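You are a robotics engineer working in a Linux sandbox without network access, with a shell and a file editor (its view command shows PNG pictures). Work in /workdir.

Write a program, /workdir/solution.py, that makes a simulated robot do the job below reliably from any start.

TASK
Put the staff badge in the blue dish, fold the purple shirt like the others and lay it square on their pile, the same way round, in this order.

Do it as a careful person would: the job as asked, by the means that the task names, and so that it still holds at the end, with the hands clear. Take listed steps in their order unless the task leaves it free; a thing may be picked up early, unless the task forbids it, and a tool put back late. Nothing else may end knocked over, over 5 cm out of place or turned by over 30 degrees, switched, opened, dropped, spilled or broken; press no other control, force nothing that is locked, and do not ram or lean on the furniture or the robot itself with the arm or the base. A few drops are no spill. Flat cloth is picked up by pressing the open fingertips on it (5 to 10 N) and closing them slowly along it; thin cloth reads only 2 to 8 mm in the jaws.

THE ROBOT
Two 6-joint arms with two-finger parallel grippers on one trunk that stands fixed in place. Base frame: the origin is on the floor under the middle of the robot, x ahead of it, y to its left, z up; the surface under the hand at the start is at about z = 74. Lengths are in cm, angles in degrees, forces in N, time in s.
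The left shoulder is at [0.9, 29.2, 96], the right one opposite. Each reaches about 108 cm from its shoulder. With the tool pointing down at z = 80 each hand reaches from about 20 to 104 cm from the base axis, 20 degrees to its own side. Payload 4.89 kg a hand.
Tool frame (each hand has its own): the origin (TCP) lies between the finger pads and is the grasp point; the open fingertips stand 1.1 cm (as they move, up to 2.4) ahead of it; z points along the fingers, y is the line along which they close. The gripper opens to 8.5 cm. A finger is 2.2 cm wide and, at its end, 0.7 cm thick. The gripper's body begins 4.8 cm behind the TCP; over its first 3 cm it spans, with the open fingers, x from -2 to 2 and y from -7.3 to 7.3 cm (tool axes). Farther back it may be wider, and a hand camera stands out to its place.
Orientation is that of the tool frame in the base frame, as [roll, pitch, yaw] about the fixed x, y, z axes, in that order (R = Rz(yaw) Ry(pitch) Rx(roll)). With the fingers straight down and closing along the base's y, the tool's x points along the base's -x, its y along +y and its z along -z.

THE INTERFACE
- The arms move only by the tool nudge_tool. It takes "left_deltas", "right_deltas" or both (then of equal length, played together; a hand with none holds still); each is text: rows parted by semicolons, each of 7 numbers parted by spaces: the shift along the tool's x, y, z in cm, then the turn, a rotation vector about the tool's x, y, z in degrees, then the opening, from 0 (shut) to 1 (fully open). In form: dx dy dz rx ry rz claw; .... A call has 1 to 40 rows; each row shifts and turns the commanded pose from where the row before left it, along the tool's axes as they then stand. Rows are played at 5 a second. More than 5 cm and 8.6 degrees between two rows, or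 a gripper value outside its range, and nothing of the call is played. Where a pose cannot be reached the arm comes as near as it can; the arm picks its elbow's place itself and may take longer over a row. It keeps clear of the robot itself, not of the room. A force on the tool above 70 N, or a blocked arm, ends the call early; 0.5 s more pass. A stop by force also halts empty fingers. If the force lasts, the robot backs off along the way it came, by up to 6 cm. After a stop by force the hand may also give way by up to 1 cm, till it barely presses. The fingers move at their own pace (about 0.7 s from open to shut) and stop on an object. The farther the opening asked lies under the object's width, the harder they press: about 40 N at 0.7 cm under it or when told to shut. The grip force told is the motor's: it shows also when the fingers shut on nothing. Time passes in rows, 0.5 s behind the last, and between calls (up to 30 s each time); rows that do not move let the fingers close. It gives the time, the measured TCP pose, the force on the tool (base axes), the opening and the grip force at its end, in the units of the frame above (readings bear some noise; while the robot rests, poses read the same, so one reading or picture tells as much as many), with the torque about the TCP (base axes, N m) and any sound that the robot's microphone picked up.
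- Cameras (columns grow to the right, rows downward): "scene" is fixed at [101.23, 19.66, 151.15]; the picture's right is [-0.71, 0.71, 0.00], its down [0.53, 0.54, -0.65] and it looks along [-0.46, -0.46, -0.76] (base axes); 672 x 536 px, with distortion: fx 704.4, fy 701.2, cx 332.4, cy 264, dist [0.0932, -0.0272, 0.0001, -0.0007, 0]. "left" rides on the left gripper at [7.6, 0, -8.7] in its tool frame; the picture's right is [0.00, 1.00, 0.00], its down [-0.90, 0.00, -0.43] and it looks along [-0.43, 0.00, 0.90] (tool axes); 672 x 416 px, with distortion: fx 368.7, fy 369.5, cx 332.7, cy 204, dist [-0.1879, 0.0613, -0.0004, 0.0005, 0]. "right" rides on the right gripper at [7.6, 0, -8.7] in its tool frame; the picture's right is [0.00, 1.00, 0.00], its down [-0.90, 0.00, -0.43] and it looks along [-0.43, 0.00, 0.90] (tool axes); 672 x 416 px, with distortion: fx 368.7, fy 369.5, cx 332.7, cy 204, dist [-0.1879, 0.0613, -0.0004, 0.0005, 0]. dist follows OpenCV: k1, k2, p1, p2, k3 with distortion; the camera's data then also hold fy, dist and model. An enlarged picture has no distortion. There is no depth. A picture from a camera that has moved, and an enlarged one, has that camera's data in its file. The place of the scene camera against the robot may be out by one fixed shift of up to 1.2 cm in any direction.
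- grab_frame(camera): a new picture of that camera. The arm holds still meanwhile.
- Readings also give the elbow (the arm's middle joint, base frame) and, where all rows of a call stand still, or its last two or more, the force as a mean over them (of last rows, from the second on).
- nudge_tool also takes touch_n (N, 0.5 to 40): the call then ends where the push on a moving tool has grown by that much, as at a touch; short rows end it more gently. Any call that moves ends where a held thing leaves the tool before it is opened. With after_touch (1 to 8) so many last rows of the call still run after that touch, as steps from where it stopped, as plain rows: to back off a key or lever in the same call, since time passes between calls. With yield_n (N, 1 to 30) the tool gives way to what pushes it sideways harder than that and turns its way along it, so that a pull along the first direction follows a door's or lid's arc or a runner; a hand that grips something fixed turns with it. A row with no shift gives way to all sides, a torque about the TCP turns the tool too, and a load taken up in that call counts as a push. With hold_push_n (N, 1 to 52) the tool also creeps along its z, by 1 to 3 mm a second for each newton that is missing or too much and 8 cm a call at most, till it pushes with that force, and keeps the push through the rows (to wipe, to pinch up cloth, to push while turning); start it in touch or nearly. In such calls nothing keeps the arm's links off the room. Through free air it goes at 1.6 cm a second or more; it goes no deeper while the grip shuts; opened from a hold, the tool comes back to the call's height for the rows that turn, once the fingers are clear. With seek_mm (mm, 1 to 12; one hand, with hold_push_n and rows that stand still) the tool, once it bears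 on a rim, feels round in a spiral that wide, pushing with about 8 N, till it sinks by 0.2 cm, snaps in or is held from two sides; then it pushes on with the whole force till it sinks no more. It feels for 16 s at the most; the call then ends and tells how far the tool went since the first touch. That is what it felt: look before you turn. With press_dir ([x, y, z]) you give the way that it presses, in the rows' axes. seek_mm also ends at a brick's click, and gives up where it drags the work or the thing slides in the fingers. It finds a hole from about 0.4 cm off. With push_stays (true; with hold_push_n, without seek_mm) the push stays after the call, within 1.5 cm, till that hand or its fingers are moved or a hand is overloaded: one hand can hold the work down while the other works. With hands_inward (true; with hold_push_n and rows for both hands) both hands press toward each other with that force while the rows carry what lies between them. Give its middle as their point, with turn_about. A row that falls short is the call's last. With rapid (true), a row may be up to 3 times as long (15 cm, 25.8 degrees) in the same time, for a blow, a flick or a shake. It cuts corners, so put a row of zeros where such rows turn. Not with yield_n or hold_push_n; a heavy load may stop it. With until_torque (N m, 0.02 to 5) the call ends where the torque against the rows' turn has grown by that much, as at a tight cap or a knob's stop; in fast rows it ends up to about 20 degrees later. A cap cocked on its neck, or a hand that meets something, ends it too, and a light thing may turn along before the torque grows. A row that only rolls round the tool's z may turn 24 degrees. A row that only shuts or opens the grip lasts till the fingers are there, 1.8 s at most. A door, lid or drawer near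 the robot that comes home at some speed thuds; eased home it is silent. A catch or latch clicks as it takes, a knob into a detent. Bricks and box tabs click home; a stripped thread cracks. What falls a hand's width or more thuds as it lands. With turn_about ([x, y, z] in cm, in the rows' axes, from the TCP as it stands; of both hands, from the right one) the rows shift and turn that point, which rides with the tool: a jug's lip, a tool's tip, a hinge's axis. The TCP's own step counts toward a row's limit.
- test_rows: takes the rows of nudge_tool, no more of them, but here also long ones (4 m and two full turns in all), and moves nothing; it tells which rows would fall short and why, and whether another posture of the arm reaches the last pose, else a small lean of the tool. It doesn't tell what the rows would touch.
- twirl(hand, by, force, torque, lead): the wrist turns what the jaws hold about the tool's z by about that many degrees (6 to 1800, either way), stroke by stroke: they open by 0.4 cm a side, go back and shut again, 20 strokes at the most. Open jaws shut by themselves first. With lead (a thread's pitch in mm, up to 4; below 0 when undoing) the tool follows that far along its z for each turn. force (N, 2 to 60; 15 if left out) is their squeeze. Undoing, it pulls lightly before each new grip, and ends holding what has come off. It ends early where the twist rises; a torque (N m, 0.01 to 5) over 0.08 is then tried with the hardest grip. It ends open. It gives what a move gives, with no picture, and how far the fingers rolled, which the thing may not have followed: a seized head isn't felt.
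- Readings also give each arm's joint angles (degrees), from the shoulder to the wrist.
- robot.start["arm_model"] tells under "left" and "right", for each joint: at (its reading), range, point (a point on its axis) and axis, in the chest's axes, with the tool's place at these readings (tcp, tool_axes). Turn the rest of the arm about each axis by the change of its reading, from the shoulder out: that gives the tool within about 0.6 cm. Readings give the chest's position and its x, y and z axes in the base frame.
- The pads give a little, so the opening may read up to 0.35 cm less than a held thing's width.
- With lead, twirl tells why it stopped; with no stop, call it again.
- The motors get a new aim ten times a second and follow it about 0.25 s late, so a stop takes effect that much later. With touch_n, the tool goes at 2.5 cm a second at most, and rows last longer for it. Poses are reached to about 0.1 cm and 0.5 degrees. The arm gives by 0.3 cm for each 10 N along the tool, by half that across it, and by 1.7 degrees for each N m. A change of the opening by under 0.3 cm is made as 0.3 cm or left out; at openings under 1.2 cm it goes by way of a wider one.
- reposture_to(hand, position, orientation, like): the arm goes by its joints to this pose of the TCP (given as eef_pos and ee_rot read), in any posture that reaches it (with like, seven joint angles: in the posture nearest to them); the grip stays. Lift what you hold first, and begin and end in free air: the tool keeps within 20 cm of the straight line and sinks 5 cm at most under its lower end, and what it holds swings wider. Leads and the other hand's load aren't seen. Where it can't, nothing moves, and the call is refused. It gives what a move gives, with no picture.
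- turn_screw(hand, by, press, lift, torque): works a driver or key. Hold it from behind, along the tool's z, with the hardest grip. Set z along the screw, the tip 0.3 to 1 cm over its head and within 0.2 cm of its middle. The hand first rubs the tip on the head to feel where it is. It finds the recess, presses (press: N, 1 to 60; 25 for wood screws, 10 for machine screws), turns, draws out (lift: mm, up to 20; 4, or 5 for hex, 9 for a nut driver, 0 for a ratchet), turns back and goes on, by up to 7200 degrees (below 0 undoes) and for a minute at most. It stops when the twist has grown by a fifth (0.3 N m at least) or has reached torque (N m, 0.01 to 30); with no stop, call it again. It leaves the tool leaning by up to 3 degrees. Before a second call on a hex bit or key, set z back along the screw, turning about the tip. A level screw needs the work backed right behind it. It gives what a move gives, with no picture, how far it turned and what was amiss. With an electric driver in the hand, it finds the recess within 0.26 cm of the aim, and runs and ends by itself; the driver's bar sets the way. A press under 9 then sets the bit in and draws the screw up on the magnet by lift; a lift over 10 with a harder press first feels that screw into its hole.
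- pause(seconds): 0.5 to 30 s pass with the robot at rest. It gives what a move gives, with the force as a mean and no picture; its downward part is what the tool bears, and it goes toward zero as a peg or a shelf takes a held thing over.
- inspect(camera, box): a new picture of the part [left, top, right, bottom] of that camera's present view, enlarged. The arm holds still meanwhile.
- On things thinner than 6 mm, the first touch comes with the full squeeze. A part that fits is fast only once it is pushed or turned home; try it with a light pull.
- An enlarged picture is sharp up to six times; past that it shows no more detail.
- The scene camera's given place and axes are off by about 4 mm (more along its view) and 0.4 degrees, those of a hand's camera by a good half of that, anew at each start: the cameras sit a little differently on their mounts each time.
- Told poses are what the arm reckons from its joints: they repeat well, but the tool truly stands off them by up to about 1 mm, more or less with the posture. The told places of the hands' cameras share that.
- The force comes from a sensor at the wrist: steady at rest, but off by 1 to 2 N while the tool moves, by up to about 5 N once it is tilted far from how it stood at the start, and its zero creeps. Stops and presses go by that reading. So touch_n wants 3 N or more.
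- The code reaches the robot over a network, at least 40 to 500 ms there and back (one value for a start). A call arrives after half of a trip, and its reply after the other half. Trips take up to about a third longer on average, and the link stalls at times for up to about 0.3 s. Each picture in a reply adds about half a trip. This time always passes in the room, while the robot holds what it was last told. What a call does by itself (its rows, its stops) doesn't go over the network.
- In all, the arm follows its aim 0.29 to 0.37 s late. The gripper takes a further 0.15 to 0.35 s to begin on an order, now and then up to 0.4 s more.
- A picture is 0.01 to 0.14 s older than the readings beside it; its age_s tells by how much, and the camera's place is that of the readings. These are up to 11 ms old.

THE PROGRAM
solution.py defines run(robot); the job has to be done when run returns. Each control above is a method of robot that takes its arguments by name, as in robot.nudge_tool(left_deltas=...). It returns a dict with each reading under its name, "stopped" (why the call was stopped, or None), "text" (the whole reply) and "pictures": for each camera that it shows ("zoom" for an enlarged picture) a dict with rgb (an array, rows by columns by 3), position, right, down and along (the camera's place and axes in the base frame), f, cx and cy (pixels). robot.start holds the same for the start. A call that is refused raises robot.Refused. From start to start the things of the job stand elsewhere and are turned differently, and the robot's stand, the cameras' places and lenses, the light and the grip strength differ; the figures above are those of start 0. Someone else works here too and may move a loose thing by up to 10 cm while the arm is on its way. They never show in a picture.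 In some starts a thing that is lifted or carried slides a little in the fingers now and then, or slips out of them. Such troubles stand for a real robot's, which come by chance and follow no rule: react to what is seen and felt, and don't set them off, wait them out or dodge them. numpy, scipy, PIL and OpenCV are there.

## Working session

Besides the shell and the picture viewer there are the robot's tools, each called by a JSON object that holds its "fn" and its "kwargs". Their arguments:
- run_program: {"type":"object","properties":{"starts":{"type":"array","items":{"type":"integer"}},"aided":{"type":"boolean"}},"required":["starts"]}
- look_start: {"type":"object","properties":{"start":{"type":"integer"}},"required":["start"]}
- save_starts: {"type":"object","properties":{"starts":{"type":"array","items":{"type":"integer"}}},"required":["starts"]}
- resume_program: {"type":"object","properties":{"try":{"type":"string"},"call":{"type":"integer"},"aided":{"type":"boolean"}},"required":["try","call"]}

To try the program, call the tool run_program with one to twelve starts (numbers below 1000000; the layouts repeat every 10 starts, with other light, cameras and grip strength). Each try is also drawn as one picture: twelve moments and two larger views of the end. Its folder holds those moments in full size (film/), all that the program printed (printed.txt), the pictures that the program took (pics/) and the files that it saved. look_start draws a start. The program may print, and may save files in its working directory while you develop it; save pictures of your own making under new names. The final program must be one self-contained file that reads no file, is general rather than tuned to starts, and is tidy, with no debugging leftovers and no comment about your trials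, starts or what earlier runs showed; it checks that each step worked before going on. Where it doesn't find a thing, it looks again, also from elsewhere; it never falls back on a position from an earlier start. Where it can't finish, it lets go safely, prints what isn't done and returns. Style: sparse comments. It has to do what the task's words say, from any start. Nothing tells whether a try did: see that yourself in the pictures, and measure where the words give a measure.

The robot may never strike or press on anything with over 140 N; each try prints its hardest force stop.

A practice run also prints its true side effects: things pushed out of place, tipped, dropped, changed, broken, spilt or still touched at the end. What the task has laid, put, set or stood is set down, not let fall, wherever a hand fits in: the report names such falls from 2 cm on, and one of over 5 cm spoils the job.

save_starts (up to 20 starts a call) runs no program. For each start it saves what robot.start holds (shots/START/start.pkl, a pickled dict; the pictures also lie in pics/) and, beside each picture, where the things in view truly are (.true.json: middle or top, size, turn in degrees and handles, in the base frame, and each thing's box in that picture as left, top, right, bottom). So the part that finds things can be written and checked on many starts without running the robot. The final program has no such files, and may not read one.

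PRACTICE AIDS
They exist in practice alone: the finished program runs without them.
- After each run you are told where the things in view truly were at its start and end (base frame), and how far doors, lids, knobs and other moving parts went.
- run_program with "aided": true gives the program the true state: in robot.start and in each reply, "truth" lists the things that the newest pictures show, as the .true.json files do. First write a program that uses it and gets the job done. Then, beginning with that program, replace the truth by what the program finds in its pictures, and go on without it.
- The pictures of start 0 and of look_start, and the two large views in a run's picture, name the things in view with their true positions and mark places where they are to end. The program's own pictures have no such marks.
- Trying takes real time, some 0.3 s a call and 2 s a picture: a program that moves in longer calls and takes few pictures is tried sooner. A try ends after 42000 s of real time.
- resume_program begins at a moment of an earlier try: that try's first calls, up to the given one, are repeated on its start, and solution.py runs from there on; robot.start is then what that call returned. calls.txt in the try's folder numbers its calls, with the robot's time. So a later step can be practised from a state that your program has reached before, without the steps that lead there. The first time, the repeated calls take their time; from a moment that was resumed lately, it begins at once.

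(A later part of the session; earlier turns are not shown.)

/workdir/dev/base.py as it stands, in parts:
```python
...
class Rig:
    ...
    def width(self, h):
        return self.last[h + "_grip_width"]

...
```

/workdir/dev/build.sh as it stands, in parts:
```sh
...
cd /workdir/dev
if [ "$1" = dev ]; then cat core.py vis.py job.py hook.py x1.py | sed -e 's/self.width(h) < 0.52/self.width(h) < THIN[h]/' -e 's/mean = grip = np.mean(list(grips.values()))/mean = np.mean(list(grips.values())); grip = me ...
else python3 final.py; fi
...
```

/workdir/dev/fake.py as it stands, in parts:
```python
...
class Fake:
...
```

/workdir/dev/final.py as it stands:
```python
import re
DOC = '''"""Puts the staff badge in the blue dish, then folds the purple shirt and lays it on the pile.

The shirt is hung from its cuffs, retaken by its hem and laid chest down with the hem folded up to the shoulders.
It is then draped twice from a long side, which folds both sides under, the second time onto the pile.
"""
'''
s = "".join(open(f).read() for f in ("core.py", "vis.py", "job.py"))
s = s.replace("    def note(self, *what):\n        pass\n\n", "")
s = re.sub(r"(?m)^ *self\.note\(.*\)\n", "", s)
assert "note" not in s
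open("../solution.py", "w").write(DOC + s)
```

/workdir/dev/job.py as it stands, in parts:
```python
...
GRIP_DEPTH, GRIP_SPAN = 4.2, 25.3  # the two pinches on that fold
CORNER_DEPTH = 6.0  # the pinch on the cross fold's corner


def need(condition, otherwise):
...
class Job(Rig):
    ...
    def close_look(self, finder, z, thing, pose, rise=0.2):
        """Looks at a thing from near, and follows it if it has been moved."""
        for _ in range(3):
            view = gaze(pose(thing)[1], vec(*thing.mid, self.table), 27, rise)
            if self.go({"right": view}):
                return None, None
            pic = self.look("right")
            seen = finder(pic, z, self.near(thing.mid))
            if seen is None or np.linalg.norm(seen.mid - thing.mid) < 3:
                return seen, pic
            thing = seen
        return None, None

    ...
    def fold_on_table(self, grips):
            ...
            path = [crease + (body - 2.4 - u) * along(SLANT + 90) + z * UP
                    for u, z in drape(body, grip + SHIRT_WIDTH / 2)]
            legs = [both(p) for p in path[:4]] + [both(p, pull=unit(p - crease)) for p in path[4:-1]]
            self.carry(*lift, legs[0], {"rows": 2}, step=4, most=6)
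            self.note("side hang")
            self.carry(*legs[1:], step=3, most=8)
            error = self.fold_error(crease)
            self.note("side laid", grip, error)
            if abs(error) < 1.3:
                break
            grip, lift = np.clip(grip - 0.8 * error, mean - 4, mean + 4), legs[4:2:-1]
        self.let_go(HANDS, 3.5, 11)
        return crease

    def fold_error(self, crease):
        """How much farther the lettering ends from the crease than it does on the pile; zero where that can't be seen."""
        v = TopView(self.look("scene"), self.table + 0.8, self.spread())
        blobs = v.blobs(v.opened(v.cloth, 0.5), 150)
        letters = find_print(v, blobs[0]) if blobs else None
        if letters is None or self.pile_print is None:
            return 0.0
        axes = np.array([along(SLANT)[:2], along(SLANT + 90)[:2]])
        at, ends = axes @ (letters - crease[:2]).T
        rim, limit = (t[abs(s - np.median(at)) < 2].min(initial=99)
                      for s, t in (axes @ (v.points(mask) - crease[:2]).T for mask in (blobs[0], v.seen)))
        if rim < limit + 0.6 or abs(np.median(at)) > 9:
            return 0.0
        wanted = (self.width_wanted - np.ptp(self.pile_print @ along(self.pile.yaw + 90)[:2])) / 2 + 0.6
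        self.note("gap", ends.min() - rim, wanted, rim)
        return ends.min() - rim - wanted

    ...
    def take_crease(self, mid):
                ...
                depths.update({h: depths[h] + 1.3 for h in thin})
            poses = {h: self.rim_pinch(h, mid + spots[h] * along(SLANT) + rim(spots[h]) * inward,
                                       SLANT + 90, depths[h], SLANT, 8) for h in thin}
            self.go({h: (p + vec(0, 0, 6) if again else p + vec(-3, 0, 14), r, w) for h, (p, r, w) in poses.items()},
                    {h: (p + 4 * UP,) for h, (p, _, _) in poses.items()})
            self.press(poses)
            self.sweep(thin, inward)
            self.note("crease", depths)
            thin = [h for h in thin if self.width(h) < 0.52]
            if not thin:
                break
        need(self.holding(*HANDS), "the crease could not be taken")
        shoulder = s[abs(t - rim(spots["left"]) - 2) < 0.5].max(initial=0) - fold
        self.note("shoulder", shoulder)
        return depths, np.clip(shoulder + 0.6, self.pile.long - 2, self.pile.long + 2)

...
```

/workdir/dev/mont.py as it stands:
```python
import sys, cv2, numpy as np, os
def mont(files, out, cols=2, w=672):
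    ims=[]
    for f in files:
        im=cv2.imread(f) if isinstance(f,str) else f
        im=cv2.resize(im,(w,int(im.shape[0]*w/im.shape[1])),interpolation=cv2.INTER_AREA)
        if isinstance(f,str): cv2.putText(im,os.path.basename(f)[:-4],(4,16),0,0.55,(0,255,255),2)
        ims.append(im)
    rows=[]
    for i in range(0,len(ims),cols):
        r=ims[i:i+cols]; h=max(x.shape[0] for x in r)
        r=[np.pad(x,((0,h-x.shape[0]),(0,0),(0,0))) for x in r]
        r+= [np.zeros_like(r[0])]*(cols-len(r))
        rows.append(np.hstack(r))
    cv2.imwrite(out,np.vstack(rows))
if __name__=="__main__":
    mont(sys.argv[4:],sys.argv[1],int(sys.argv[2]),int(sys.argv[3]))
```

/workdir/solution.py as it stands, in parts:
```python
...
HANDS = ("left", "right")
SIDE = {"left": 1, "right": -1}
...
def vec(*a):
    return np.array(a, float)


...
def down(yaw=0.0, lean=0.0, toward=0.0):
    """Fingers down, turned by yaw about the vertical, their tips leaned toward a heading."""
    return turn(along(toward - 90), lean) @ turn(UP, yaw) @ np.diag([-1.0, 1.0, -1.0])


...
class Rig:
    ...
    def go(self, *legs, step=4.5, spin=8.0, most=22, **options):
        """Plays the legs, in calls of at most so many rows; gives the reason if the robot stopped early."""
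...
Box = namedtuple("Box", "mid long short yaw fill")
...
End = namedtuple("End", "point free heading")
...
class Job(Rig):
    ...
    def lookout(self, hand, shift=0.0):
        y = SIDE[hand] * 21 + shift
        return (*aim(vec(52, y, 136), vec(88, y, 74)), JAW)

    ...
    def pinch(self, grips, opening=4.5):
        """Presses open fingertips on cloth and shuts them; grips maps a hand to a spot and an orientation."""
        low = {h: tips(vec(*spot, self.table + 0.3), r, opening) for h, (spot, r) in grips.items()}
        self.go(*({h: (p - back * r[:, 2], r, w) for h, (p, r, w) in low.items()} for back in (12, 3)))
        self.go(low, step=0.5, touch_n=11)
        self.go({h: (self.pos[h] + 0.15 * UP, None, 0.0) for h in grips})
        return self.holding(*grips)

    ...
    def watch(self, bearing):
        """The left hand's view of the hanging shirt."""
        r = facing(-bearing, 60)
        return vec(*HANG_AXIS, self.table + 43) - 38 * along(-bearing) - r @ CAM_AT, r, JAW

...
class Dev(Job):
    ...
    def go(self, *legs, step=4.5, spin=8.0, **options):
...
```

View /workdir/runs/027_start140/film.png

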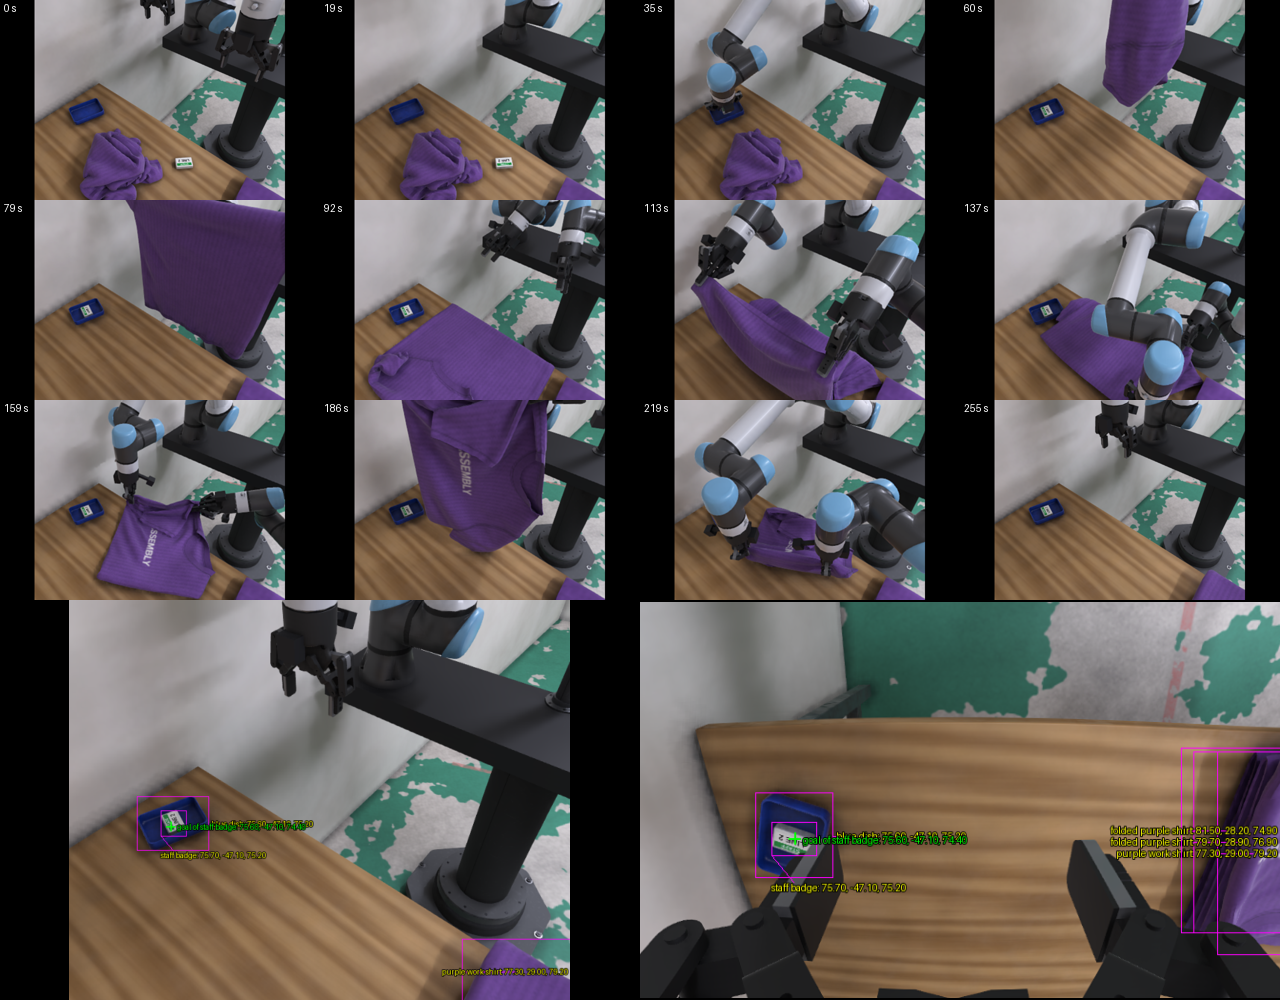

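```bash
cd /workdir/dev; cp job.py job_v027.py; python3 - <<'E'
s=open('job.py').read()
def rep(a,b):
    global s
    assert s.count(a)==1,(a,s.count(a))
    s=s.replace(a,b)
rep("""        for _ in range(3):
            body = grip + self.width_wanted / 2 + 4.7
""","""        guesses = []
        for tolerance in (1.3, 1.5, 2.0, math.inf):
            body = grip + self.width_wanted / 2 + 5.1
""")
rep("""            if abs(error) < 1.3:
                break
            grip, lift = np.clip(grip - 0.8 * error, mean - 4, mean + 4), legs[4:2:-1]
""","""            if abs(error) < tolerance:
                break
            guesses.append(grip - 0.8 * error)
            grip, lift = np.clip(np.mean(guesses), mean - 4, mean + 4), legs[4:2:-1]
""")
rep('''"""How much farther the lettering ends from the crease than it does on the pile; zero where that can't be seen."""''',
    '''"""How much farther the lettering ends from the crease than on the pile; zero where that can't be seen."""''')
rep("self.width(h) < 0.52]","self.width(h) < ALL_LAYERS]")
rep("CORNER_DEPTH = 6.0  # the pinch on the cross fold's corner\n","CORNER_DEPTH = 6.0  # the pinch on the cross fold's corner\nALL_LAYERS = 0.58  # the jaws read at least this with every layer of the crease between them\n")
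open('job.py','w').write(s)
E
sed -i "s#-e 's/self.width(h) < 0.52/self.width(h) < THIN\[h\]/' ##" build.sh; cat build.sh; cat vis.py
```

```text
#!/bin/bash
# build.sh dev | final
cd /workdir/dev
if [ "$1" = dev ]; then cat core.py vis.py job.py hook.py x1.py | sed -e 's/mean = grip = np.mean(list(grips.values()))/mean = np.mean(list(grips.values())); grip = mean + BIAS/' > ../solution.py
else python3 final.py; fi
python3 -m py_compile ../solution.py && wc -l ../solution.py


def project(pic, points):
    d = np.asarray(points, float) - pic["position"]
    depth = d @ pic["along"]
    x, y = (d @ pic[k] / np.maximum(depth, 1e-3) for k in ("right", "down"))
    r2 = x * x + y * y
    k1, k2, p1, p2, k3 = pic.get("dist", (0,) * 5)
    gain = 1 + r2 * (k1 + r2 * (k2 + r2 * k3))
    u = pic["f"] * (x * gain + 2 * p1 * x * y + p2 * (r2 + 2 * x * x)) + pic["cx"]
    v = pic.get("fy", pic["f"]) * (y * gain + p1 * (r2 + 2 * y * y) + 2 * p2 * x * y) + pic["cy"]
    return np.where(((depth > 0.5) & (r2 < 1.9))[..., None], np.stack([u, v], -1), -1e3)


def rays(pic, pixels):
    lens = np.array([[pic["f"], 0, pic["cx"]], [0, pic.get("fy", pic["f"]), pic["cy"]], [0, 0, 1]])
    flat = cv2.undistortPoints(np.asarray(pixels, float).reshape(-1, 1, 2), lens, vec(*pic.get("dist", (0,) * 5)))[:, 0]
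    d = flat[:, :1] * pic["right"] + flat[:, 1:] * pic["down"] + pic["along"]
    return d / np.linalg.norm(d, axis=1, keepdims=True)


def colours(pic):
    """Per pixel: log red/green, log blue/green, log brightness, and 1 where the fingers don't hide the view."""
    if "colours" not in pic:
        c = np.log(cv2.GaussianBlur(np.asarray(pic["rgb"], np.float32), (0, 0), 0.7) + 6)
        a, b, light = c[..., 0] - c[..., 1], c[..., 2] - c[..., 1], c.mean(-1)
        dull = (abs(a) < 0.2) & (abs(b) < 0.2) & (a - b < 0.3)
        dull[:225] = False
        parts, _ = ndimage.label(ndimage.binary_opening(dull, iterations=2))
        low = parts[-4]
        fingers = ndimage.binary_dilation(np.isin(parts, low[low > 0]), iterations=3) & pic.get("on_hand", False)
        pic["colours"] = np.dstack([a, b, light, ~fingers]).astype(np.float32)
    return pic["colours"]


def purple(c):
    return (c[..., 0] > 0.12) & (c[..., 1] > 0.22)


def disc(radius):
    n = int(round(radius))
    return cv2.getStructuringElement(cv2.MORPH_ELLIPSE, (2 * n + 1, 2 * n + 1))


class TopView:
    """A picture laid flat on a level plane; rows run along x and columns along y."""

    def __init__(self, pic, z, box, scale=4):
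        self.pic, self.z, self.scale = pic, z, scale
        self.x, self.y = np.meshgrid(*(np.arange(lo, hi, 1 / scale) for lo, hi in box), indexing="ij")
        uv = project(pic, np.dstack([self.x, self.y, np.full_like(self.x, z)])).astype(np.float32)
        c = cv2.remap(colours(pic), uv[..., 0], uv[..., 1], cv2.INTER_LINEAR)
        self.a, self.b, self.light = c[..., 0], c[..., 1], c[..., 2]
        self.seen = c[..., 3] > 0.9
        self.cloth = purple(c) & self.seen

    def opened(self, mask, cm):
        return cv2.morphologyEx(mask.astype(np.uint8), cv2.MORPH_OPEN, disc(cm * self.scale)) > 0

    def closed(self, mask, cm):
        return cv2.morphologyEx(mask.astype(np.uint8), cv2.MORPH_CLOSE, disc(cm * self.scale)) > 0

    def depth(self, mask):
        return ndimage.distance_transform_edt(mask) / self.scale

    def area(self, mask):
        return mask.sum() / self.scale ** 2

    def points(self, mask):
        return np.column_stack([self.x[mask], self.y[mask]])

    def best(self, score):
        i = np.unravel_index(np.argmax(score), score.shape)
        return vec(self.x[i], self.y[i])

    def blobs(self, mask, least, most=1e9):
        """Filled regions within an area range, the largest first."""
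        parts, _ = ndimage.label(ndimage.binary_fill_holes(mask))
        sizes = np.bincount(parts.ravel())[1:] / self.scale ** 2
        return [parts == i + 1 for i in np.argsort(-sizes) if least <= sizes[i] <= most]

    def whole(self, mask):
        rim = ndimage.binary_dilation(mask, iterations=2)
        return self.seen[rim].mean() > 0.995 and not (rim[[0, -1]].any() or rim[:, [0, -1]].any())

    def box(self, mask):
        """The tightest rectangle round a region; its yaw is that of the longer side."""
        mid, (p, q), angle = cv2.minAreaRect(self.points(mask).astype(np.float32))
        yaw = (angle + (0 if p >= q else 90) + 90) % 180 - 90
        long, short = max(p, q), min(p, q)
        return Box(vec(*mid), long, short, yaw, self.area(mask) / max(long * short, 1e-6))

    def squared(self, mask):
        """A folded shirt's rectangle, turned as its two sides run."""
        b, points = self.box(mask), self.points(mask)
        mid, yaw = b.mid, b.yaw
        for _ in range(2):
            axes = np.array([along(yaw)[:2], along(yaw + 90)[:2]])
            s, t = axes @ (points - mid).T
            marks = np.linspace(-0.4, 0.33, 12) * b.long
            sides = np.array([np.percentile(t[abs(s - m) < 0.6], (0, 100)) for m in marks])
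            slope, offset = np.polyfit(marks, sides.mean(1), 1)
            mid, yaw = mid + vec((s.min() + s.max()) / 2, offset) @ axes, yaw + math.degrees(slope)
        return Box(mid, np.ptp(s), np.median(np.diff(sides)), yaw, b.fill)


Box = namedtuple("Box", "mid long short yaw fill")
ROOM = ((35, 125), (-100, 80))


def around(point, half):
    return (point[0] - half, point[0] + half), (point[1] - half, point[1] + half)


def find_dish(pic, table, box):
    v = TopView(pic, table + 1.8, box, 4 if box[1][1] - box[1][0] > 40 else 10)
    blue = v.closed((v.a < 0.02) & (v.b > 0.3) & (v.b > 0.55 + 0.15 * v.a) & v.seen, 0.6)
    for blob in v.blobs(v.opened(ndimage.binary_fill_holes(blue), 1.0), 60, 190):
        b = v.box(blob)
        if b.fill > 0.8 and b.long < 2 * b.short and v.whole(blob):
            return b


def find_badge(pic, z, box, plain=False):
    """The white block with a green band, its middle at height z."""
    v = TopView(pic, z, box, 5 if box[1][1] - box[1][0] > 40 else 12)
    green = (v.a < -0.12) & (v.b < 0.12) & v.seen
    warmth = v.a - v.b
    wood = (warmth > 0.3) & (v.a > 0.05) & v.seen
    if not wood.any():
        return None
    white = (abs(v.a) < 0.2) & (v.b < 0.27) & (warmth < np.median(warmth[wood]) - 0.26) & v.seen
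    white &= v.light > np.median(v.light[wood]) + 0.1
    found = []
    for blob in v.blobs(v.opened(ndimage.binary_fill_holes(v.closed(green | white, 0.35)), 0.6), 8, 42):
        b = v.box(blob)
        if b.fill > 0.72 and 4.2 < b.long < 8.5 and b.short < 5.8 and (0.03 < green[blob].mean() < 0.5 or plain):
            found.append(b)
    return min(found, key=lambda b: abs(b.long / b.short - 1.6) / 4 - b.fill, default=None)


def find_band(pic, point):
    """The middle of the green band on a badge that is held about a point."""
    v = TopView(pic, point[2], around(point, 5), 12)
    bands = v.blobs(v.closed((v.a < -0.2) & (v.b < 0.05), 0.3), 2, 9)
    return vec(*v.box(bands[0]).mid, point[2]) if bands else point


def find_table(pic, z, sample):
    """The table top's mask, by its colour next to a point on it."""
    v = TopView(pic, z, ROOM)
    near = (np.hypot(v.x - sample[0], v.y - sample[1]) < 22) & v.seen & ~v.cloth
    a, b = np.median(v.a[near]), np.median(v.b[near])
    top = v.opened((v.a > 0.4 * a) & (v.b < 0.62 * b) & (v.b > b - 0.35) & v.seen, 0.5)
    return v, max(v.blobs(top, 0), key=lambda m: (m & near).sum()) & top


def table_limits(v, top):
    """Where the table's front edge and its right end are."""
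    cols = np.flatnonzero(top.sum(0) > 5 * v.scale)
    first = top[:, cols].argmax(0)
    clear = v.seen[np.maximum(first - 4, 0), cols]
    edge = np.percentile(v.x[first[clear], 0], 35)
    rows = np.flatnonzero((v.x[:, 0] > edge + 3) & (v.x[:, 0] < edge + 25) & top.any(1))
    return edge, np.percentile(v.y[0, top[rows].argmax(1)], 15)


def find_garments(pic, table):
    """The pile's rectangle and the middle of the loose shirt."""
    v = TopView(pic, table + 3, ROOM, 3)
    pile = heap = None
    for blob in v.blobs(v.opened(v.cloth, 0.7), 150):
        b = v.box(blob)
        if b.fill > 0.87 and v.whole(blob):
            pile = pile or b
        elif heap is None and b.fill < 0.84:
            heap = v.points(blob).mean(0)
    return pile, heap


def match_height(pics, mid, half, heights):
    """The height at which two pictures agree best about a patch."""
    scores = []
    for z in heights:
        views = [TopView(p, z, around(mid, half), 3) for p in pics]
        both = views[0].seen & views[1].seen
        marks = [(v.light - cv2.GaussianBlur(v.light, (0, 0), 8))[both] for v in views]
        scores.append(np.corrcoef(*marks)[0, 1] if both.sum() > 200 else -1)
    return heights[int(np.argmax(scores))], max(scores)


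def find_print(v, blob):
    """The points of the lettering on a shirt, if it shows any."""
    inside = v.depth(ndimage.binary_fill_holes(v.closed(blob, 3))) > 1.2
    marks = inside & (v.light > np.median(v.light[blob]) + 0.3) & (v.b < np.median(v.b[blob]) - 0.12)
    words = v.blobs(v.closed(marks, 1.5), 6)
    return v.points(words[0] & marks) if words else None


def find_lobes(v, blob):
    """The middles of the parts that stick out of a heap, the nearest first."""
    bulk = v.opened(blob, 0.62 * v.depth(blob).max())
    depth = v.depth(blob)
    lobes = v.blobs(v.opened(blob & ~bulk, 1.0), 14)
    spots = [v.points(m & (depth > min(2.6, depth[m].max() - 0.4))).mean(0) for m in lobes]
    return sorted(spots, key=lambda p: p[0])


class SideView:
    """A picture laid on an upright plane through a spot; low is the lower outline of the cloth in it."""

    def __init__(self, pic, spot, heading=None, heights=(60, 175)):
        self.eye, self.spot = pic["position"], vec(*spot[:2], 0)
        self.across = unit(np.cross(UP, self.spot - self.eye)) if heading is None else along(heading + 90)
        self.s, self.z = np.arange(-32, 32, 0.25), np.arange(*heights, 0.25)
        uv = project(pic, self.spot + self.s[:, None, None] * self.across + self.z[:, None] * UP).astype(np.float32)
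        c = cv2.remap(colours(pic), uv[..., 0], uv[..., 1], cv2.INTER_LINEAR)
        self.seen = c[..., 3] > 0.9
        parts, count = ndimage.label(ndimage.binary_opening(purple(c) & self.seen))
        weight = ndimage.sum(np.ones_like(parts) * (self.z - self.z[0]), parts, range(1, count + 2))
        self.cloth = parts == 1 + np.argmax(weight)
        self.low = np.where(self.cloth.any(1), self.z[self.cloth.argmax(1)], np.inf)

    def point(self, i):
        return self.spot + self.s[i] * self.across + self.low[i] * UP

    def ray(self, i):
        return unit(self.point(i) - self.eye)

    def lobe(self, i, rise):
        """The first and last column of the lobe that ends in column i, up to a height above its end."""
        runs, _ = ndimage.label(self.low <= self.low[i] + rise)
        return np.flatnonzero(runs == runs[i])[[0, -1]]

    def free(self, i):
        """How far up the lobe hangs apart from the rest."""
        return min(self.low[max(i - 22, 0):i + 1].max(), self.low[i:i + 23].max(), self.low[i] + 9) - self.low[i]

    def ends(self):
        """The columns in which the outline points down."""
        found = []
        for i in np.flatnonzero((self.low == ndimage.minimum_filter1d(self.low, 13)) & np.isfinite(self.low)):
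            a, b = np.clip(self.lobe(i, 0.3), i - 6, i + 6)
            if self.seen[i, max(self.cloth[i].argmax() - 3, 0)] and all(abs((a + b) // 2 - k) > 7 for k in found):
                found.append((a + b) // 2)
        return found


def may_hang(pic, spot):
    """False where a picture clearly shows no cloth hanging across a spot; seen at a slant, cloth looks pale."""
    y, z = np.meshgrid(np.arange(-14, 14, 0.5), np.arange(-2, 2, 0.5))
    uv = project(pic, spot + y[..., None] * LEFT + z[..., None] * UP).astype(np.float32)
    c = cv2.remap(colours(pic), uv[..., 0], uv[..., 1], cv2.INTER_LINEAR)
    bare = (c[..., :2].min(-1) < 0.1) & (c[..., 3] > 0.9)
    return bare.mean() < 0.5 or abs(unit(pic["position"] - spot)[0]) < 0.3


End = namedtuple("End", "point free heading")


def hanging_ends(pics, axis):
    """The ends of a hanging cloth that several pictures share, the lowest first, each with its clearest view."""
    views = [SideView(p, axis) for p in pics]
    matches = []
    for columns in itertools.product(*(v.ends() + [None] for v in views)):
        used = [(v, i) for v, i in zip(views, columns) if i is not None]
        if len(used) > 1:
            sides = [(np.eye(3) - np.outer(v.ray(i), v.ray(i)), v.eye) for v, i in used]
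            point = np.linalg.solve(sum(m for m, _ in sides), sum(m @ eye for m, eye in sides))
            miss = max(np.linalg.norm(m @ (point - eye)) for m, eye in sides)
            if miss < 0.35 * len(used) + 0.3 and np.linalg.norm(point[:2] - axis) < 20:
                matches.append((miss - 2 * len(used), point, used))
    ends, taken = [], []
    for _, point, used in sorted(matches, key=lambda m: m[0]):
        if not any(u in taken for u in used):
            taken += used
            v, i = max(used, key=lambda u: u[0].free(u[1]))
            ends.append(End(point, v.free(i), math.degrees(math.atan2(*v.ray(i)[1::-1]))))
    return sorted(ends, key=lambda e: e.point[2])
```

```bash
cd /workdir/dev; cat chk5.py | head -50; ./build.sh dev; timeout 500 python3 chk5.py 2>&1 | tail -20
```

```text
import sys, glob, numpy as np, io, contextlib
from fake import Fake
G={}; exec(open('/workdir/solution.py').read(),G); globals().update({k:v for k,v in G.items() if k!='load'})
show=[int(a) for a in sys.argv[1:] if a[0]!='-']
for num in (show or list(G['VARIANT'])):
    n=num%10; G['NUM']=num; G['THIN']=dict(left=.2,right=.2)
    f=Fake(n); o=f.off
    class T(Dev):
        check=True
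        def survey(s):
            s.table=74; s.edge=59.9+o[0]; s.wall=-58.5+o[1]; s.pile_top=77.2; s.pile=Box(vec(78.95,28.9)+o,35.1,27.25,1.4,.9); s.heap=vec(84.8,-19.6)+o
            s.width_wanted, s.length_wanted = s.pile.short + .8, s.pile.long + 1.2
            s.beside_pile = s.pile.mid[1] - s.pile.short / 2 - 0.7
            s.go({h:s.lookout(h) for h in HANDS}); f.floor=3.4; return [1]
        def pick_shirt(s):
            f.floor=.3
            s.go({"right": (s.pos["right"] + vec(0, 6, 6),)},{"right": s.overhead("right", s.heap[0] - 3, max(s.heap[1] + 8, s.wall + 26))})
            s.go({"left": s.watch(30)})
            return s.pinch({"right": (vec(77.9,-9.0)+o, down(0,12))})
        def hem_corners(s,hands):
            Dev.hem_corners(s,hands); s.k=getattr(s,'k',0)+1
            return {h:(s.lane+SIDE[h]*20,4.5 if s.k>1 else 7.5) for h in hands}
        def save(s): pass
        def fold_error(s,c):
            s.fe=getattr(s,'fe',0)+1; return (-6,9,0)[s.fe-1]
        def see_cloth(s,*a): raise Trouble("nothing")
        def flat_shirt(s,origin,heading):
            if heading==0: S,T=np.meshgrid(np.arange(-26,.3,.25),np.arange(-24,24.3,.25))
            else: S,T=np.meshgrid(np.arange(-14.4,21,.25),np.arange(0,30,.25))
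            return S.ravel(),T.ravel()
        def overhang(s,pic,y): return max(4,7.3-0.6*(y-s.lane-14))
        def note(s,*a):
            Dev.note(s,*a); print('      q', *(fmt(posture(h,s.pos[h],s.rot[h])[0]) +' z'+fmt(s.rot[h][:,2]*10)+' y'+fmt(s.rot[h][:,1]*10) for h in HANDS))
    b,d=f.things['staff badge'],f.things['dish']
    B=Box(vec(*b['centre'][:2]),5.6,3.4,b['yaw'],1); D=Box(vec(*d['top'][:2]),12,9,(d['yaw']+180)%180-90,1)
    def fb(pic,z,box,plain=False):
        if abs(z-75.3)<.01: return B._replace(mid=D.mid,yaw=D.yaw+90)
        return B if z<76 else None
    G['find_badge']=fb; G['find_dish']=lambda *a:D
    G['hanging_ends']=lambda *a:[End(vec(64,-15,100),5,-80),End(vec(74,-4,107),5,(-68,-92)[n%2])]
    class SV(SideView):
        def __init__(s,pic,spot,heading=None,heights=(60,175)):
            SideView.__init__(s,pic,spot,heading,heights)
            if heights[1]-heights[0]<5: s.cloth[:]=True
    G['SideView']=SV
    G['Dev']=T; G['may_hang']=lambda *a:True; G['BIAS']=0
    buf=io.StringIO()
    with contextlib.redirect_stdout(buf): G['run'](f)
    L=buf.getvalue().split('\n')
    print(num,round(f.t),); print('\n'.join(l for l in L if 'WARN' in l or 'TROUBLE' in l))
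1297 ../solution.py
148 270
    WARN #33 right row 20/21 m -0.7 (70.1 -59.3 135.4) (-29.7 -0.3 86.5 140.8 82.1 -5.6) spare 22.2 right -61.2
    WARN #36 right row 8/23 m -0.9 (77.1 -58.5 111.9) (-25.0 16.0 103.5 174.4 85.9 -2.9) spare 31.0 right -61.4
    WARN #39 right row 13/14 m -0.8 (43.1 -39.8 92.2) (-11.1 -3.9 161.4 202.2 99.8 -98.2) spare 68.1 right -44.3
    WARN #48 right row 11/12 m -0.8 (43.1 -39.8 92.2) (-11.1 -3.9 161.4 202.2 99.8 -98.2) spare 68.1 right -44.3
    WARN #58 right row 5/6 m -1.5 (51.0 -44.4 81.8) (-37.5 50.7 156.8 256.0 60.1 -113.8) spare 64.9 right -62.0
149 273

151 272

153 273

140 271

143 273

142 268

144 270
```

```bash
cd /workdir/dev; ./build.sh final; awk 'length>120{print FILENAME": "FNR}' ../solution.py; python3 -m pyflakes ../solution.py 2>&1 | head; grep -n -E "note|truth|open\(|pickle|print\(" ../solution.py; cat > chk6.py <<'E'
import numpy as np, sys
from fake import Fake
G={}; exec(open('/workdir/solution.py').read(),G); globals().update(G)
for n in (0,3):
    G={}; exec(open('/workdir/solution.py').read(),G); J=G['Job']; Box=G['Box']; End=G['End']
    f=Fake(n); o=f.off; f.Refused=getattr(f,'Refused',KeyError)
    class T(J):
        def survey(s):
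            s.table=74; s.edge=59.9+o[0]; s.wall=-58.5+o[1]; s.pile_top=77.2; s.pile=Box(vec(78.95,28.9)+o,35.1,27.25,1.4,.9); s.heap=vec(84.8,-19.6)+o
            s.width_wanted, s.length_wanted = s.pile.short + .8, s.pile.long + 1.2; s.pile_print=None
            s.beside_pile = s.pile.mid[1] - s.pile.short / 2 - 0.7
            s.go({h:s.lookout(h) for h in HANDS}); f.floor=3.4; return [1]
        def pick_shirt(s):
            f.floor=.6
            s.go({"left": s.watch(30)})
            return s.pinch({"right": (vec(77.9,-9.0)+o, down(0,12))})
        def hem_corners(s,hands):
            J.hem_corners(s,hands); return {h:(s.lane+SIDE[h]*20,4.5) for h in hands}
        def fold_error(s,c):
            s.fe=getattr(s,'fe',0)+1; print('err', J.fold_error(s,c)); return (2.5,3.3,-2.5,3)[s.fe-1]
        def flat_shirt(s,origin,heading):
            if heading==0: S,T=np.meshgrid(np.arange(-26,.3,.25),np.arange(-24,24.3,.25))
            else: S,T=np.meshgrid(np.arange(-14.4,21,.25),np.arange(0,30,.25))
            return S.ravel(),T.ravel()
        def overhang(s,pic,y): return max(4,7.3-0.6*(y-s.lane-14))
    b,d=f.things['staff badge'],f.things['dish']
    B=Box(vec(*b['centre'][:2]),5.6,3.4,b['yaw'],1); D=Box(vec(*d['top'][:2]),12,9,(d['yaw']+180)%180-90,1)
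    def fb(pic,z,box,plain=False):
        if abs(z-75.3)<.01: return B._replace(mid=D.mid,yaw=D.yaw+90)
        return B if z<76 else None
    G['find_badge']=fb; G['find_dish']=lambda *a:D
    G['hanging_ends']=lambda *a:[End(vec(64,-15,100),5,-80),End(vec(74,-4,107),5,-70)]
    G['may_hang']=lambda *a:True; G['Job']=T
    G['run'](f); print(n,f.t)
E
timeout 500 python3 chk6.py
```

```text
1149 ../solution.py
python3.13: No module named pyflakes
379:def find_print(v, blob):
560:        self.pile, self.pile_print = v.squared(blobs[0]), find_print(v, blobs[0])
1007:        letters = find_print(v, blobs[0]) if blobs else None
1110:            letters = find_print(v, blob)
1145:            print("Not done: %s (%s)." % ("; ".join(list(steps)[i:]), trouble))
1149:    print("Done.")
err 0.0
err 0.0
err 0.0
err 0.0
Done.
0 248.40000000000018
err 0.0
err 0.0
err 0.0
err 0.0
Done.
3 250.20000000000022
```

```bash
cd /workdir; cp solution.py dev/solution_v028.py; cp dev/job.py dev/job_v028.py
```

```text
(no output)
```

{"fn": "run_program", "kwargs": {"starts": [160,161,162,163,164,165,166,167,168,169,172,175]}}

```text
start 160: the program ran to its end; ended at 262 s after 115 calls; force stops 0; side effects: none; picture: runs/028_start160/film.png
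truly, at the start (base frame, cm): staff badge middle [69.8, -3.2, 74.8], turned -46.0 degrees; dish top [75.6, -47.1, 74.4], turned -110.0 degrees; purple work shirt middle [84.8, -19.8, 77.7], its own corners (two of the hem, then the upper outer ends) [[75.0, -23.8, 74.2], [84.3, -16.5, 74.3], [75.7, -8.5, 74.1], [80.0, -25.5, 74.1]], the middle of its top edge [95.5, -9.6, 74.2], 14% lying open; folded purple shirt middle [79.7, 28.9, 76.9], turned -89.0 degrees; folded purple shirt middle [81.5, 28.2, 74.9], turned -91.0 degrees
truly, at the end (base frame, cm): staff badge middle [75.6, -47.2, 75.2], turned -109.0 degrees; dish top [75.6, -47.1, 74.4], turned -110.0 degrees; purple work shirt middle [77.5, 29.9, 79.2], its own corners (two of the hem, then the upper outer ends) [[88.6, 29.3, 78.1], [92.5, 29.6, 78.0], [83.9, 37.3, 78.9], [82.9, 29.6, 78.0]], the middle of its top edge [96.0, 29.2, 78.1], 27% lying open; folded purple shirt middle [79.7, 28.9, 76.9], turned -89.0 degrees; blue dish middle [75.6, -47.1, 75.2], turned -110.0 degrees; folded purple shirt middle [81.5, 28.2, 74.9], turned -91.0 degrees
Done.

start 161: the program ran to its end; ended at 219 s after 110 calls; force stops 0; side effects: none; picture: runs/028_start161/film.png
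truly, at the start (base frame, cm): staff badge middle [70.0, 4.0, 74.8], turned -5.0 degrees; dish top [75.1, -51.5, 74.4], turned -85.0 degrees; purple work shirt middle [84.8, -19.8, 77.7], its own corners (two of the hem, then the upper outer ends) [[75.0, -23.8, 74.2], [84.3, -16.5, 74.3], [75.7, -8.5, 74.1], [80.0, -25.5, 74.1]], the middle of its top edge [95.5, -9.6, 74.2], 14% lying open; blue dish middle [75.1, -51.5, 75.2], turned -85.0 degrees
truly, at the end (base frame, cm): staff badge middle [74.8, -51.7, 75.2], turned -85.0 degrees; dish top [75.1, -51.5, 74.4], turned -85.0 degrees; purple work shirt middle [78.0, 29.4, 79.3], its own corners (two of the hem, then the upper outer ends) [[91.3, 30.5, 78.1], [94.1, 24.3, 78.1], [82.4, 36.5, 79.6], [83.3, 25.6, 78.0]], the middle of its top edge [96.0, 28.5, 78.6], 26% lying open; folded purple shirt middle [79.7, 28.9, 76.9], turned -89.0 degrees; folded purple shirt middle [81.5, 28.2, 74.9], turned -91.0 degrees; blue dish middle [75.1, -51.5, 75.2], turned -85.0 degrees
Done.

start 162: the program ran to its end; ended at 262 s after 119 calls; force stops 0; side effects: none; picture: runs/028_start162/film.png
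truly, at the start (base frame, cm): staff badge middle [76.8, -7.5, 74.8], turned -28.0 degrees; dish top [82.4, -46.5, 74.4], turned -69.0 degrees; purple work shirt middle [89.8, -24.8, 77.7], its own corners (two of the hem, then the upper outer ends) [[80.0, -28.8, 74.2], [89.3, -21.5, 74.3], [80.7, -13.5, 74.1], [85.0, -30.5, 74.1]], the middle of its top edge [100.5, -14.6, 74.2], 14% lying open
truly, at the end (base frame, cm): staff badge middle [82.7, -46.8, 75.2], turned -70.0 degrees; dish top [82.4, -46.5, 74.4], turned -69.0 degrees; purple work shirt middle [83.4, 24.6, 79.0], its own corners (two of the hem, then the upper outer ends) [[96.7, 30.0, 78.7], [96.1, 22.8, 78.7], [89.7, 32.1, 79.4], [91.5, 21.5, 78.0]], the middle of its top edge [102.7, 22.3, 78.1], 29% lying open; blue dish middle [82.4, -46.5, 75.2], turned -69.0 degrees; folded purple shirt middle [84.7, 23.9, 76.9], turned -89.0 degrees; folded purple shirt middle [86.5, 23.2, 74.9], turned -91.0 degrees
Done.

start 163: the program ran to its end; ended at 247 s after 109 calls; force stops 0; side effects: none; picture: runs/028_start163/film.png
truly, at the start (base frame, cm): staff badge middle [76.8, -11.8, 74.8], turned -6.0 degrees; dish top [90.5, -54.2, 74.4], turned -88.0 degrees; purple work shirt middle [89.8, -34.8, 77.7], its own corners (two of the hem, then the upper outer ends) [[80.0, -38.8, 74.2], [89.3, -31.5, 74.3], [80.7, -23.5, 74.1], [85.0, -40.5, 74.1]], the middle of its top edge [100.5, -24.6, 74.2], 14% lying open
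truly, at the end (base frame, cm): staff badge middle [90.7, -54.1, 75.2], turned -88.0 degrees; dish top [90.5, -54.2, 74.4], turned -88.0 degrees; purple work shirt middle [83.3, 14.0, 79.1], its own corners (two of the hem, then the upper outer ends) [[95.9, 18.3, 78.1], [97.6, 10.1, 78.3], [87.6, 20.5, 78.8], [91.0, 11.1, 78.0]], the middle of its top edge [102.7, 12.6, 78.1], 29% lying open; folded purple shirt middle [84.7, 13.9, 76.9], turned -89.0 degrees; folded purple shirt middle [86.5, 13.2, 74.9], turned -91.0 degrees; blue dish middle [90.5, -54.2, 75.2], turned -88.0 degrees
Done.

start 164: the program ran to its end; ended at 234 s after 116 calls; force stops 0; side effects: none; picture: runs/028_start164/film.png
truly, at the start (base frame, cm): staff badge middle [66.2, -13.0, 74.8], turned -9.0 degrees; dish top [85.0, -55.2, 74.4], turned -58.0 degrees; purple work shirt middle [84.8, -29.8, 77.7], its own corners (two of the hem, then the upper outer ends) [[75.0, -33.8, 74.2], [84.3, -26.5, 74.3], [75.7, -18.5, 74.1], [80.0, -35.5, 74.1]], the middle of its top edge [95.5, -19.6, 74.2], 14% lying open; folded purple shirt middle [79.7, 18.9, 76.9], turned -89.0 degrees; folded purple shirt middle [81.5, 18.2, 74.9], turned -91.0 degrees
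truly, at the end (base frame, cm): staff badge middle [85.4, -55.4, 75.2], turned -57.0 degrees; dish top [85.0, -55.2, 74.4], turned -58.0 degrees; purple work shirt middle [79.3, 18.9, 79.2], its own corners (two of the hem, then the upper outer ends) [[93.1, 19.5, 78.1], [93.0, 15.7, 78.1], [84.9, 25.2, 78.9], [84.8, 15.9, 78.0]], the middle of its top edge [98.0, 19.3, 78.1], 27% lying open; folded purple shirt middle [79.7, 18.9, 76.9], turned -89.0 degrees; folded purple shirt middle [81.5, 18.2, 74.9], turned -91.0 degrees
Done.

start 165: the program ran to its end; ended at 217 s after 111 calls; force stops 0; side effects: none; picture: runs/028_start165/film.png
truly, at the start (base frame, cm): staff badge middle [69.8, -4.0, 74.8], turned -6.0 degrees; dish top [84.7, -45.4, 74.4], turned -66.0 degrees; purple work shirt middle [84.8, -19.8, 77.7], its own corners (two of the hem, then the upper outer ends) [[75.0, -23.8, 74.2], [84.3, -16.5, 74.3], [75.7, -8.5, 74.1], [80.0, -25.5, 74.1]], the middle of its top edge [95.5, -9.6, 74.2], 14% lying open; folded purple shirt middle [79.7, 28.9, 76.9], turned -89.0 degrees; folded purple shirt middle [81.5, 28.2, 74.9], turned -91.0 degrees
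truly, at the end (base frame, cm): staff badge middle [84.8, -45.5, 75.2], turned -65.0 degrees; dish top [84.7, -45.4, 74.4], turned -66.0 degrees; purple work shirt middle [78.8, 29.8, 79.1], its own corners (two of the hem, then the upper outer ends) [[92.7, 35.7, 78.3], [90.8, 28.1, 79.2], [84.3, 37.3, 78.9], [86.2, 26.5, 78.0]], the middle of its top edge [97.6, 27.9, 78.1], 29% lying open; folded purple shirt middle [79.7, 28.9, 76.9], turned -89.0 degrees; folded purple shirt middle [81.5, 28.2, 74.9], turned -91.0 degrees
Done.

start 166: the program ran to its end; ended at 220 s after 113 calls; force stops 0; side effects: none; picture: runs/028_start166/film.png
truly, at the start (base frame, cm): staff badge middle [75.8, -9.6, 74.8], turned -33.0 degrees; dish top [77.6, -58.3, 74.4], turned -86.0 degrees; purple work shirt middle [84.8, -29.8, 77.7], its own corners (two of the hem, then the upper outer ends) [[75.0, -33.8, 74.2], [84.3, -26.5, 74.3], [75.7, -18.5, 74.1], [80.0, -35.5, 74.1]], the middle of its top edge [95.5, -19.6, 74.2], 14% lying open; folded purple shirt middle [79.7, 18.9, 76.9], turned -89.0 degrees; folded purple shirt middle [81.5, 18.2, 74.9], turned -91.0 degrees
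truly, at the end (base frame, cm): staff badge middle [77.7, -58.5, 75.2], turned -86.0 degrees; dish top [77.6, -58.3, 74.4], turned -86.0 degrees; purple work shirt middle [79.6, 18.8, 79.2], its own corners (two of the hem, then the upper outer ends) [[94.2, 19.5, 78.1], [93.0, 15.7, 78.2], [84.1, 25.8, 79.4], [87.3, 14.1, 78.0]], the middle of its top edge [97.9, 18.1, 78.1], 27% lying open
Not done: laying it on the pile (it does not lie square on the pile).

start 167: the program ran to its end; ended at 249 s after 120 calls; force stops 0; side effects: none; picture: runs/028_start167/film.png
truly, at the start (base frame, cm): staff badge middle [72.7, -4.9, 74.8], turned -2.0 degrees; dish top [90.7, -51.1, 74.4], turned -86.0 degrees; purple work shirt middle [89.8, -24.8, 77.7], its own corners (two of the hem, then the upper outer ends) [[80.0, -28.8, 74.2], [89.3, -21.5, 74.3], [80.7, -13.5, 74.1], [85.0, -30.5, 74.1]], the middle of its top edge [100.5, -14.6, 74.2], 14% lying open
truly, at the end (base frame, cm): staff badge middle [90.7, -51.0, 75.2], turned -86.0 degrees; dish top [90.7, -51.1, 74.4], turned -86.0 degrees; purple work shirt middle [84.8, 24.1, 79.1], its own corners (two of the hem, then the upper outer ends) [[100.0, 26.0, 78.1], [98.2, 20.5, 78.1], [91.0, 29.6, 78.9], [91.3, 22.5, 78.0]], the middle of its top edge [102.9, 25.2, 78.1], 27% lying open; folded purple shirt middle [84.7, 23.9, 76.9], turned -89.0 degrees
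Not done: laying it on the pile (it does not lie square on the pile).

start 168: the program ran to its end; ended at 256 s after 109 calls; force stops 0; side effects: none; picture: runs/028_start168/film.png
truly, at the start (base frame, cm): staff badge middle [68.3, -11.7, 74.8], turned -20.0 degrees; dish top [80.0, -58.9, 74.4], turned -119.0 degrees; purple work shirt middle [84.8, -29.8, 77.7], its own corners (two of the hem, then the upper outer ends) [[75.0, -33.8, 74.2], [84.3, -26.5, 74.3], [75.7, -18.5, 74.1], [80.0, -35.5, 74.1]], the middle of its top edge [95.5, -19.6, 74.2], 14% lying open; blue dish middle [80.0, -58.9, 75.2], turned -119.0 degrees; folded purple shirt middle [79.7, 18.9, 76.9], turned -89.0 degrees; folded purple shirt middle [81.5, 18.2, 74.9], turned -91.0 degrees
truly, at the end (base frame, cm): staff badge middle [80.0, -59.0, 75.2], turned -119.0 degrees; dish top [80.0, -58.9, 74.4], turned -119.0 degrees; purple work shirt middle [78.0, 19.3, 79.2], its own corners (two of the hem, then the upper outer ends) [[92.4, 21.3, 78.1], [93.1, 17.2, 78.1], [84.3, 26.3, 78.8], [82.2, 16.0, 78.0]], the middle of its top edge [96.6, 19.9, 78.5], 27% lying open; folded purple shirt middle [79.7, 18.9, 76.9], turned -89.0 degrees; folded purple shirt middle [81.5, 18.2, 74.9], turned -91.0 degrees; blue dish middle [80.0, -58.9, 75.2], turned -119.0 degrees
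Done.

start 169: the program ran to its end; ended at 243 s after 123 calls; force stops 0; side effects: none; picture: runs/028_start169/film.png
truly, at the start (base frame, cm): staff badge middle [71.5, -3.0, 74.8], turned 7.0 degrees; dish top [85.1, -52.9, 74.4], turned -81.0 degrees; purple work shirt middle [84.8, -29.8, 77.7], its own corners (two of the hem, then the upper outer ends) [[75.0, -33.8, 74.2], [84.3, -26.5, 74.3], [75.7, -18.5, 74.1], [80.0, -35.5, 74.1]], the middle of its top edge [95.5, -19.6, 74.2], 14% lying open; blue dish middle [85.1, -52.9, 75.2], turned -81.0 degrees; folded purple shirt middle [79.7, 18.9, 76.9], turned -89.0 degrees; folded purple shirt middle [81.5, 18.2, 74.9], turned -91.0 degrees
truly, at the end (base frame, cm): staff badge middle [85.1, -52.6, 75.2], turned -81.0 degrees; dish top [85.1, -52.9, 74.4], turned -81.0 degrees; purple work shirt middle [79.2, 19.8, 79.2], its own corners (two of the hem, then the upper outer ends) [[93.0, 21.9, 78.1], [93.2, 16.4, 78.2], [84.4, 26.7, 79.7], [86.9, 19.1, 78.2]], the middle of its top edge [98.2, 18.2, 78.2], 28% lying open; folded purple shirt middle [79.7, 18.9, 76.9], turned -89.0 degrees; folded purple shirt middle [81.5, 18.2, 74.9], turned -91.0 degrees
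Done.

start 172: the program ran to its end; ended at 244 s after 110 calls; force stops 0; side effects: none; picture: runs/028_start172/film.png
truly, at the start (base frame, cm): staff badge middle [76.8, -7.5, 74.8], turned -28.0 degrees; dish top [82.4, -46.5, 74.4], turned -69.0 degrees; purple work shirt middle [89.8, -24.8, 77.7], its own corners (two of the hem, then the upper outer ends) [[80.0, -28.8, 74.2], [89.3, -21.5, 74.3], [80.7, -13.5, 74.1], [85.0, -30.5, 74.1]], the middle of its top edge [100.5, -14.6, 74.2], 14% lying open; folded purple shirt middle [84.7, 23.9, 76.9], turned -89.0 degrees
truly, at the end (base frame, cm): staff badge middle [82.3, -46.7, 75.2], turned -70.0 degrees; dish top [82.4, -46.5, 74.4], turned -69.0 degrees; purple work shirt middle [83.8, 24.7, 79.1], its own corners (two of the hem, then the upper outer ends) [[96.6, 27.1, 78.1], [97.9, 22.7, 78.0], [91.6, 31.2, 78.9], [88.9, 22.0, 78.0]], the middle of its top edge [102.1, 24.7, 78.1], 28% lying open; blue dish middle [82.4, -46.5, 75.2], turned -69.0 degrees; folded purple shirt middle [84.7, 23.9, 76.9], turned -89.0 degrees; folded purple shirt middle [86.5, 23.2, 74.9], turned -91.0 degrees
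Done.

start 175: the program ran to its end; ended at 241 s after 118 calls; force stops 0; side effects: none; picture: runs/028_start175/film.png
truly, at the start (base frame, cm): staff badge middle [69.8, -4.0, 74.8], turned -6.0 degrees; dish top [84.7, -45.4, 74.4], turned -66.0 degrees; purple work shirt middle [84.8, -19.8, 77.7], its own corners (two of the hem, then the upper outer ends) [[75.0, -23.8, 74.2], [84.3, -16.5, 74.3], [75.7, -8.5, 74.1], [80.0, -25.5, 74.1]], the middle of its top edge [95.5, -9.6, 74.2], 14% lying open; blue dish middle [84.7, -45.4, 75.2], turned -66.0 degrees; folded purple shirt middle [79.7, 28.9, 76.9], turned -89.0 degrees
truly, at the end (base frame, cm): staff badge middle [84.7, -45.5, 75.2], turned -65.0 degrees; dish top [84.7, -45.4, 74.4], turned -66.0 degrees; purple work shirt middle [78.0, 29.1, 79.2], its own corners (two of the hem, then the upper outer ends) [[91.5, 30.9, 78.1], [92.8, 25.3, 78.1], [83.0, 36.3, 79.2], [84.5, 26.5, 78.0]], the middle of its top edge [96.3, 27.8, 78.1], 27% lying open; folded purple shirt middle [79.7, 28.9, 76.9], turned -89.0 degrees; folded purple shirt middle [81.5, 28.2, 74.9], turned -91.0 degrees
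Done.
```

```bash
cd /workdir/dev; cmp ../solution.py solution_v028.py && echo same; ls ../runs/028_start166/pics | tail -5; cat st2.py; python3 st2.py 028 160,161,162,163,164,165,166,167,168,169,172,175 left -1 4 450 54 104 5 55 80.5
```

```text
same
104_scene.png
107_right.json
107_right.png
137_left.json
137_left.png
import sys,glob,re
from cam import *
from mont import mont
OFF={0:(0,0),1:(0,0),5:(0,0),2:(5,-5),7:(5,-5),3:(5,-15),4:(0,-10),6:(0,-10),8:(0,-10),9:(0,-10)}
# st2.py run starts cam idx,idx cols width [raw | x0 x1 y0 y1 z]
ims=[]
for n in sys.argv[2].split(','):
    d='../runs/%s_start%s'%(sys.argv[1],n); n=int(n); ox,oy=OFF[n%10]
    fs=sorted(glob.glob(d+'/pics/*_%s.png'%sys.argv[3]))
    for k in sys.argv[4].split(','):
        f=fs[int(k)]
        if len(sys.argv)==8: im=cv2.imread(f)
        else:
            b=list(map(float,sys.argv[7:12])) if len(sys.argv)>8 else [50,105,-50,22,75]
            im=ortho(load(f),b[4],b[0]+ox,b[1]+ox,b[2]+oy,b[3]+oy,9)[:,:,::-1].copy()
        cv2.putText(im,"%d %s"%(n,f[-13:-4]),(30,40),0,1,(0,255,255),2)
        ims.append(im)
mont(ims,'../tmp/m.png',int(sys.argv[5]),int(sys.argv[6]))
```

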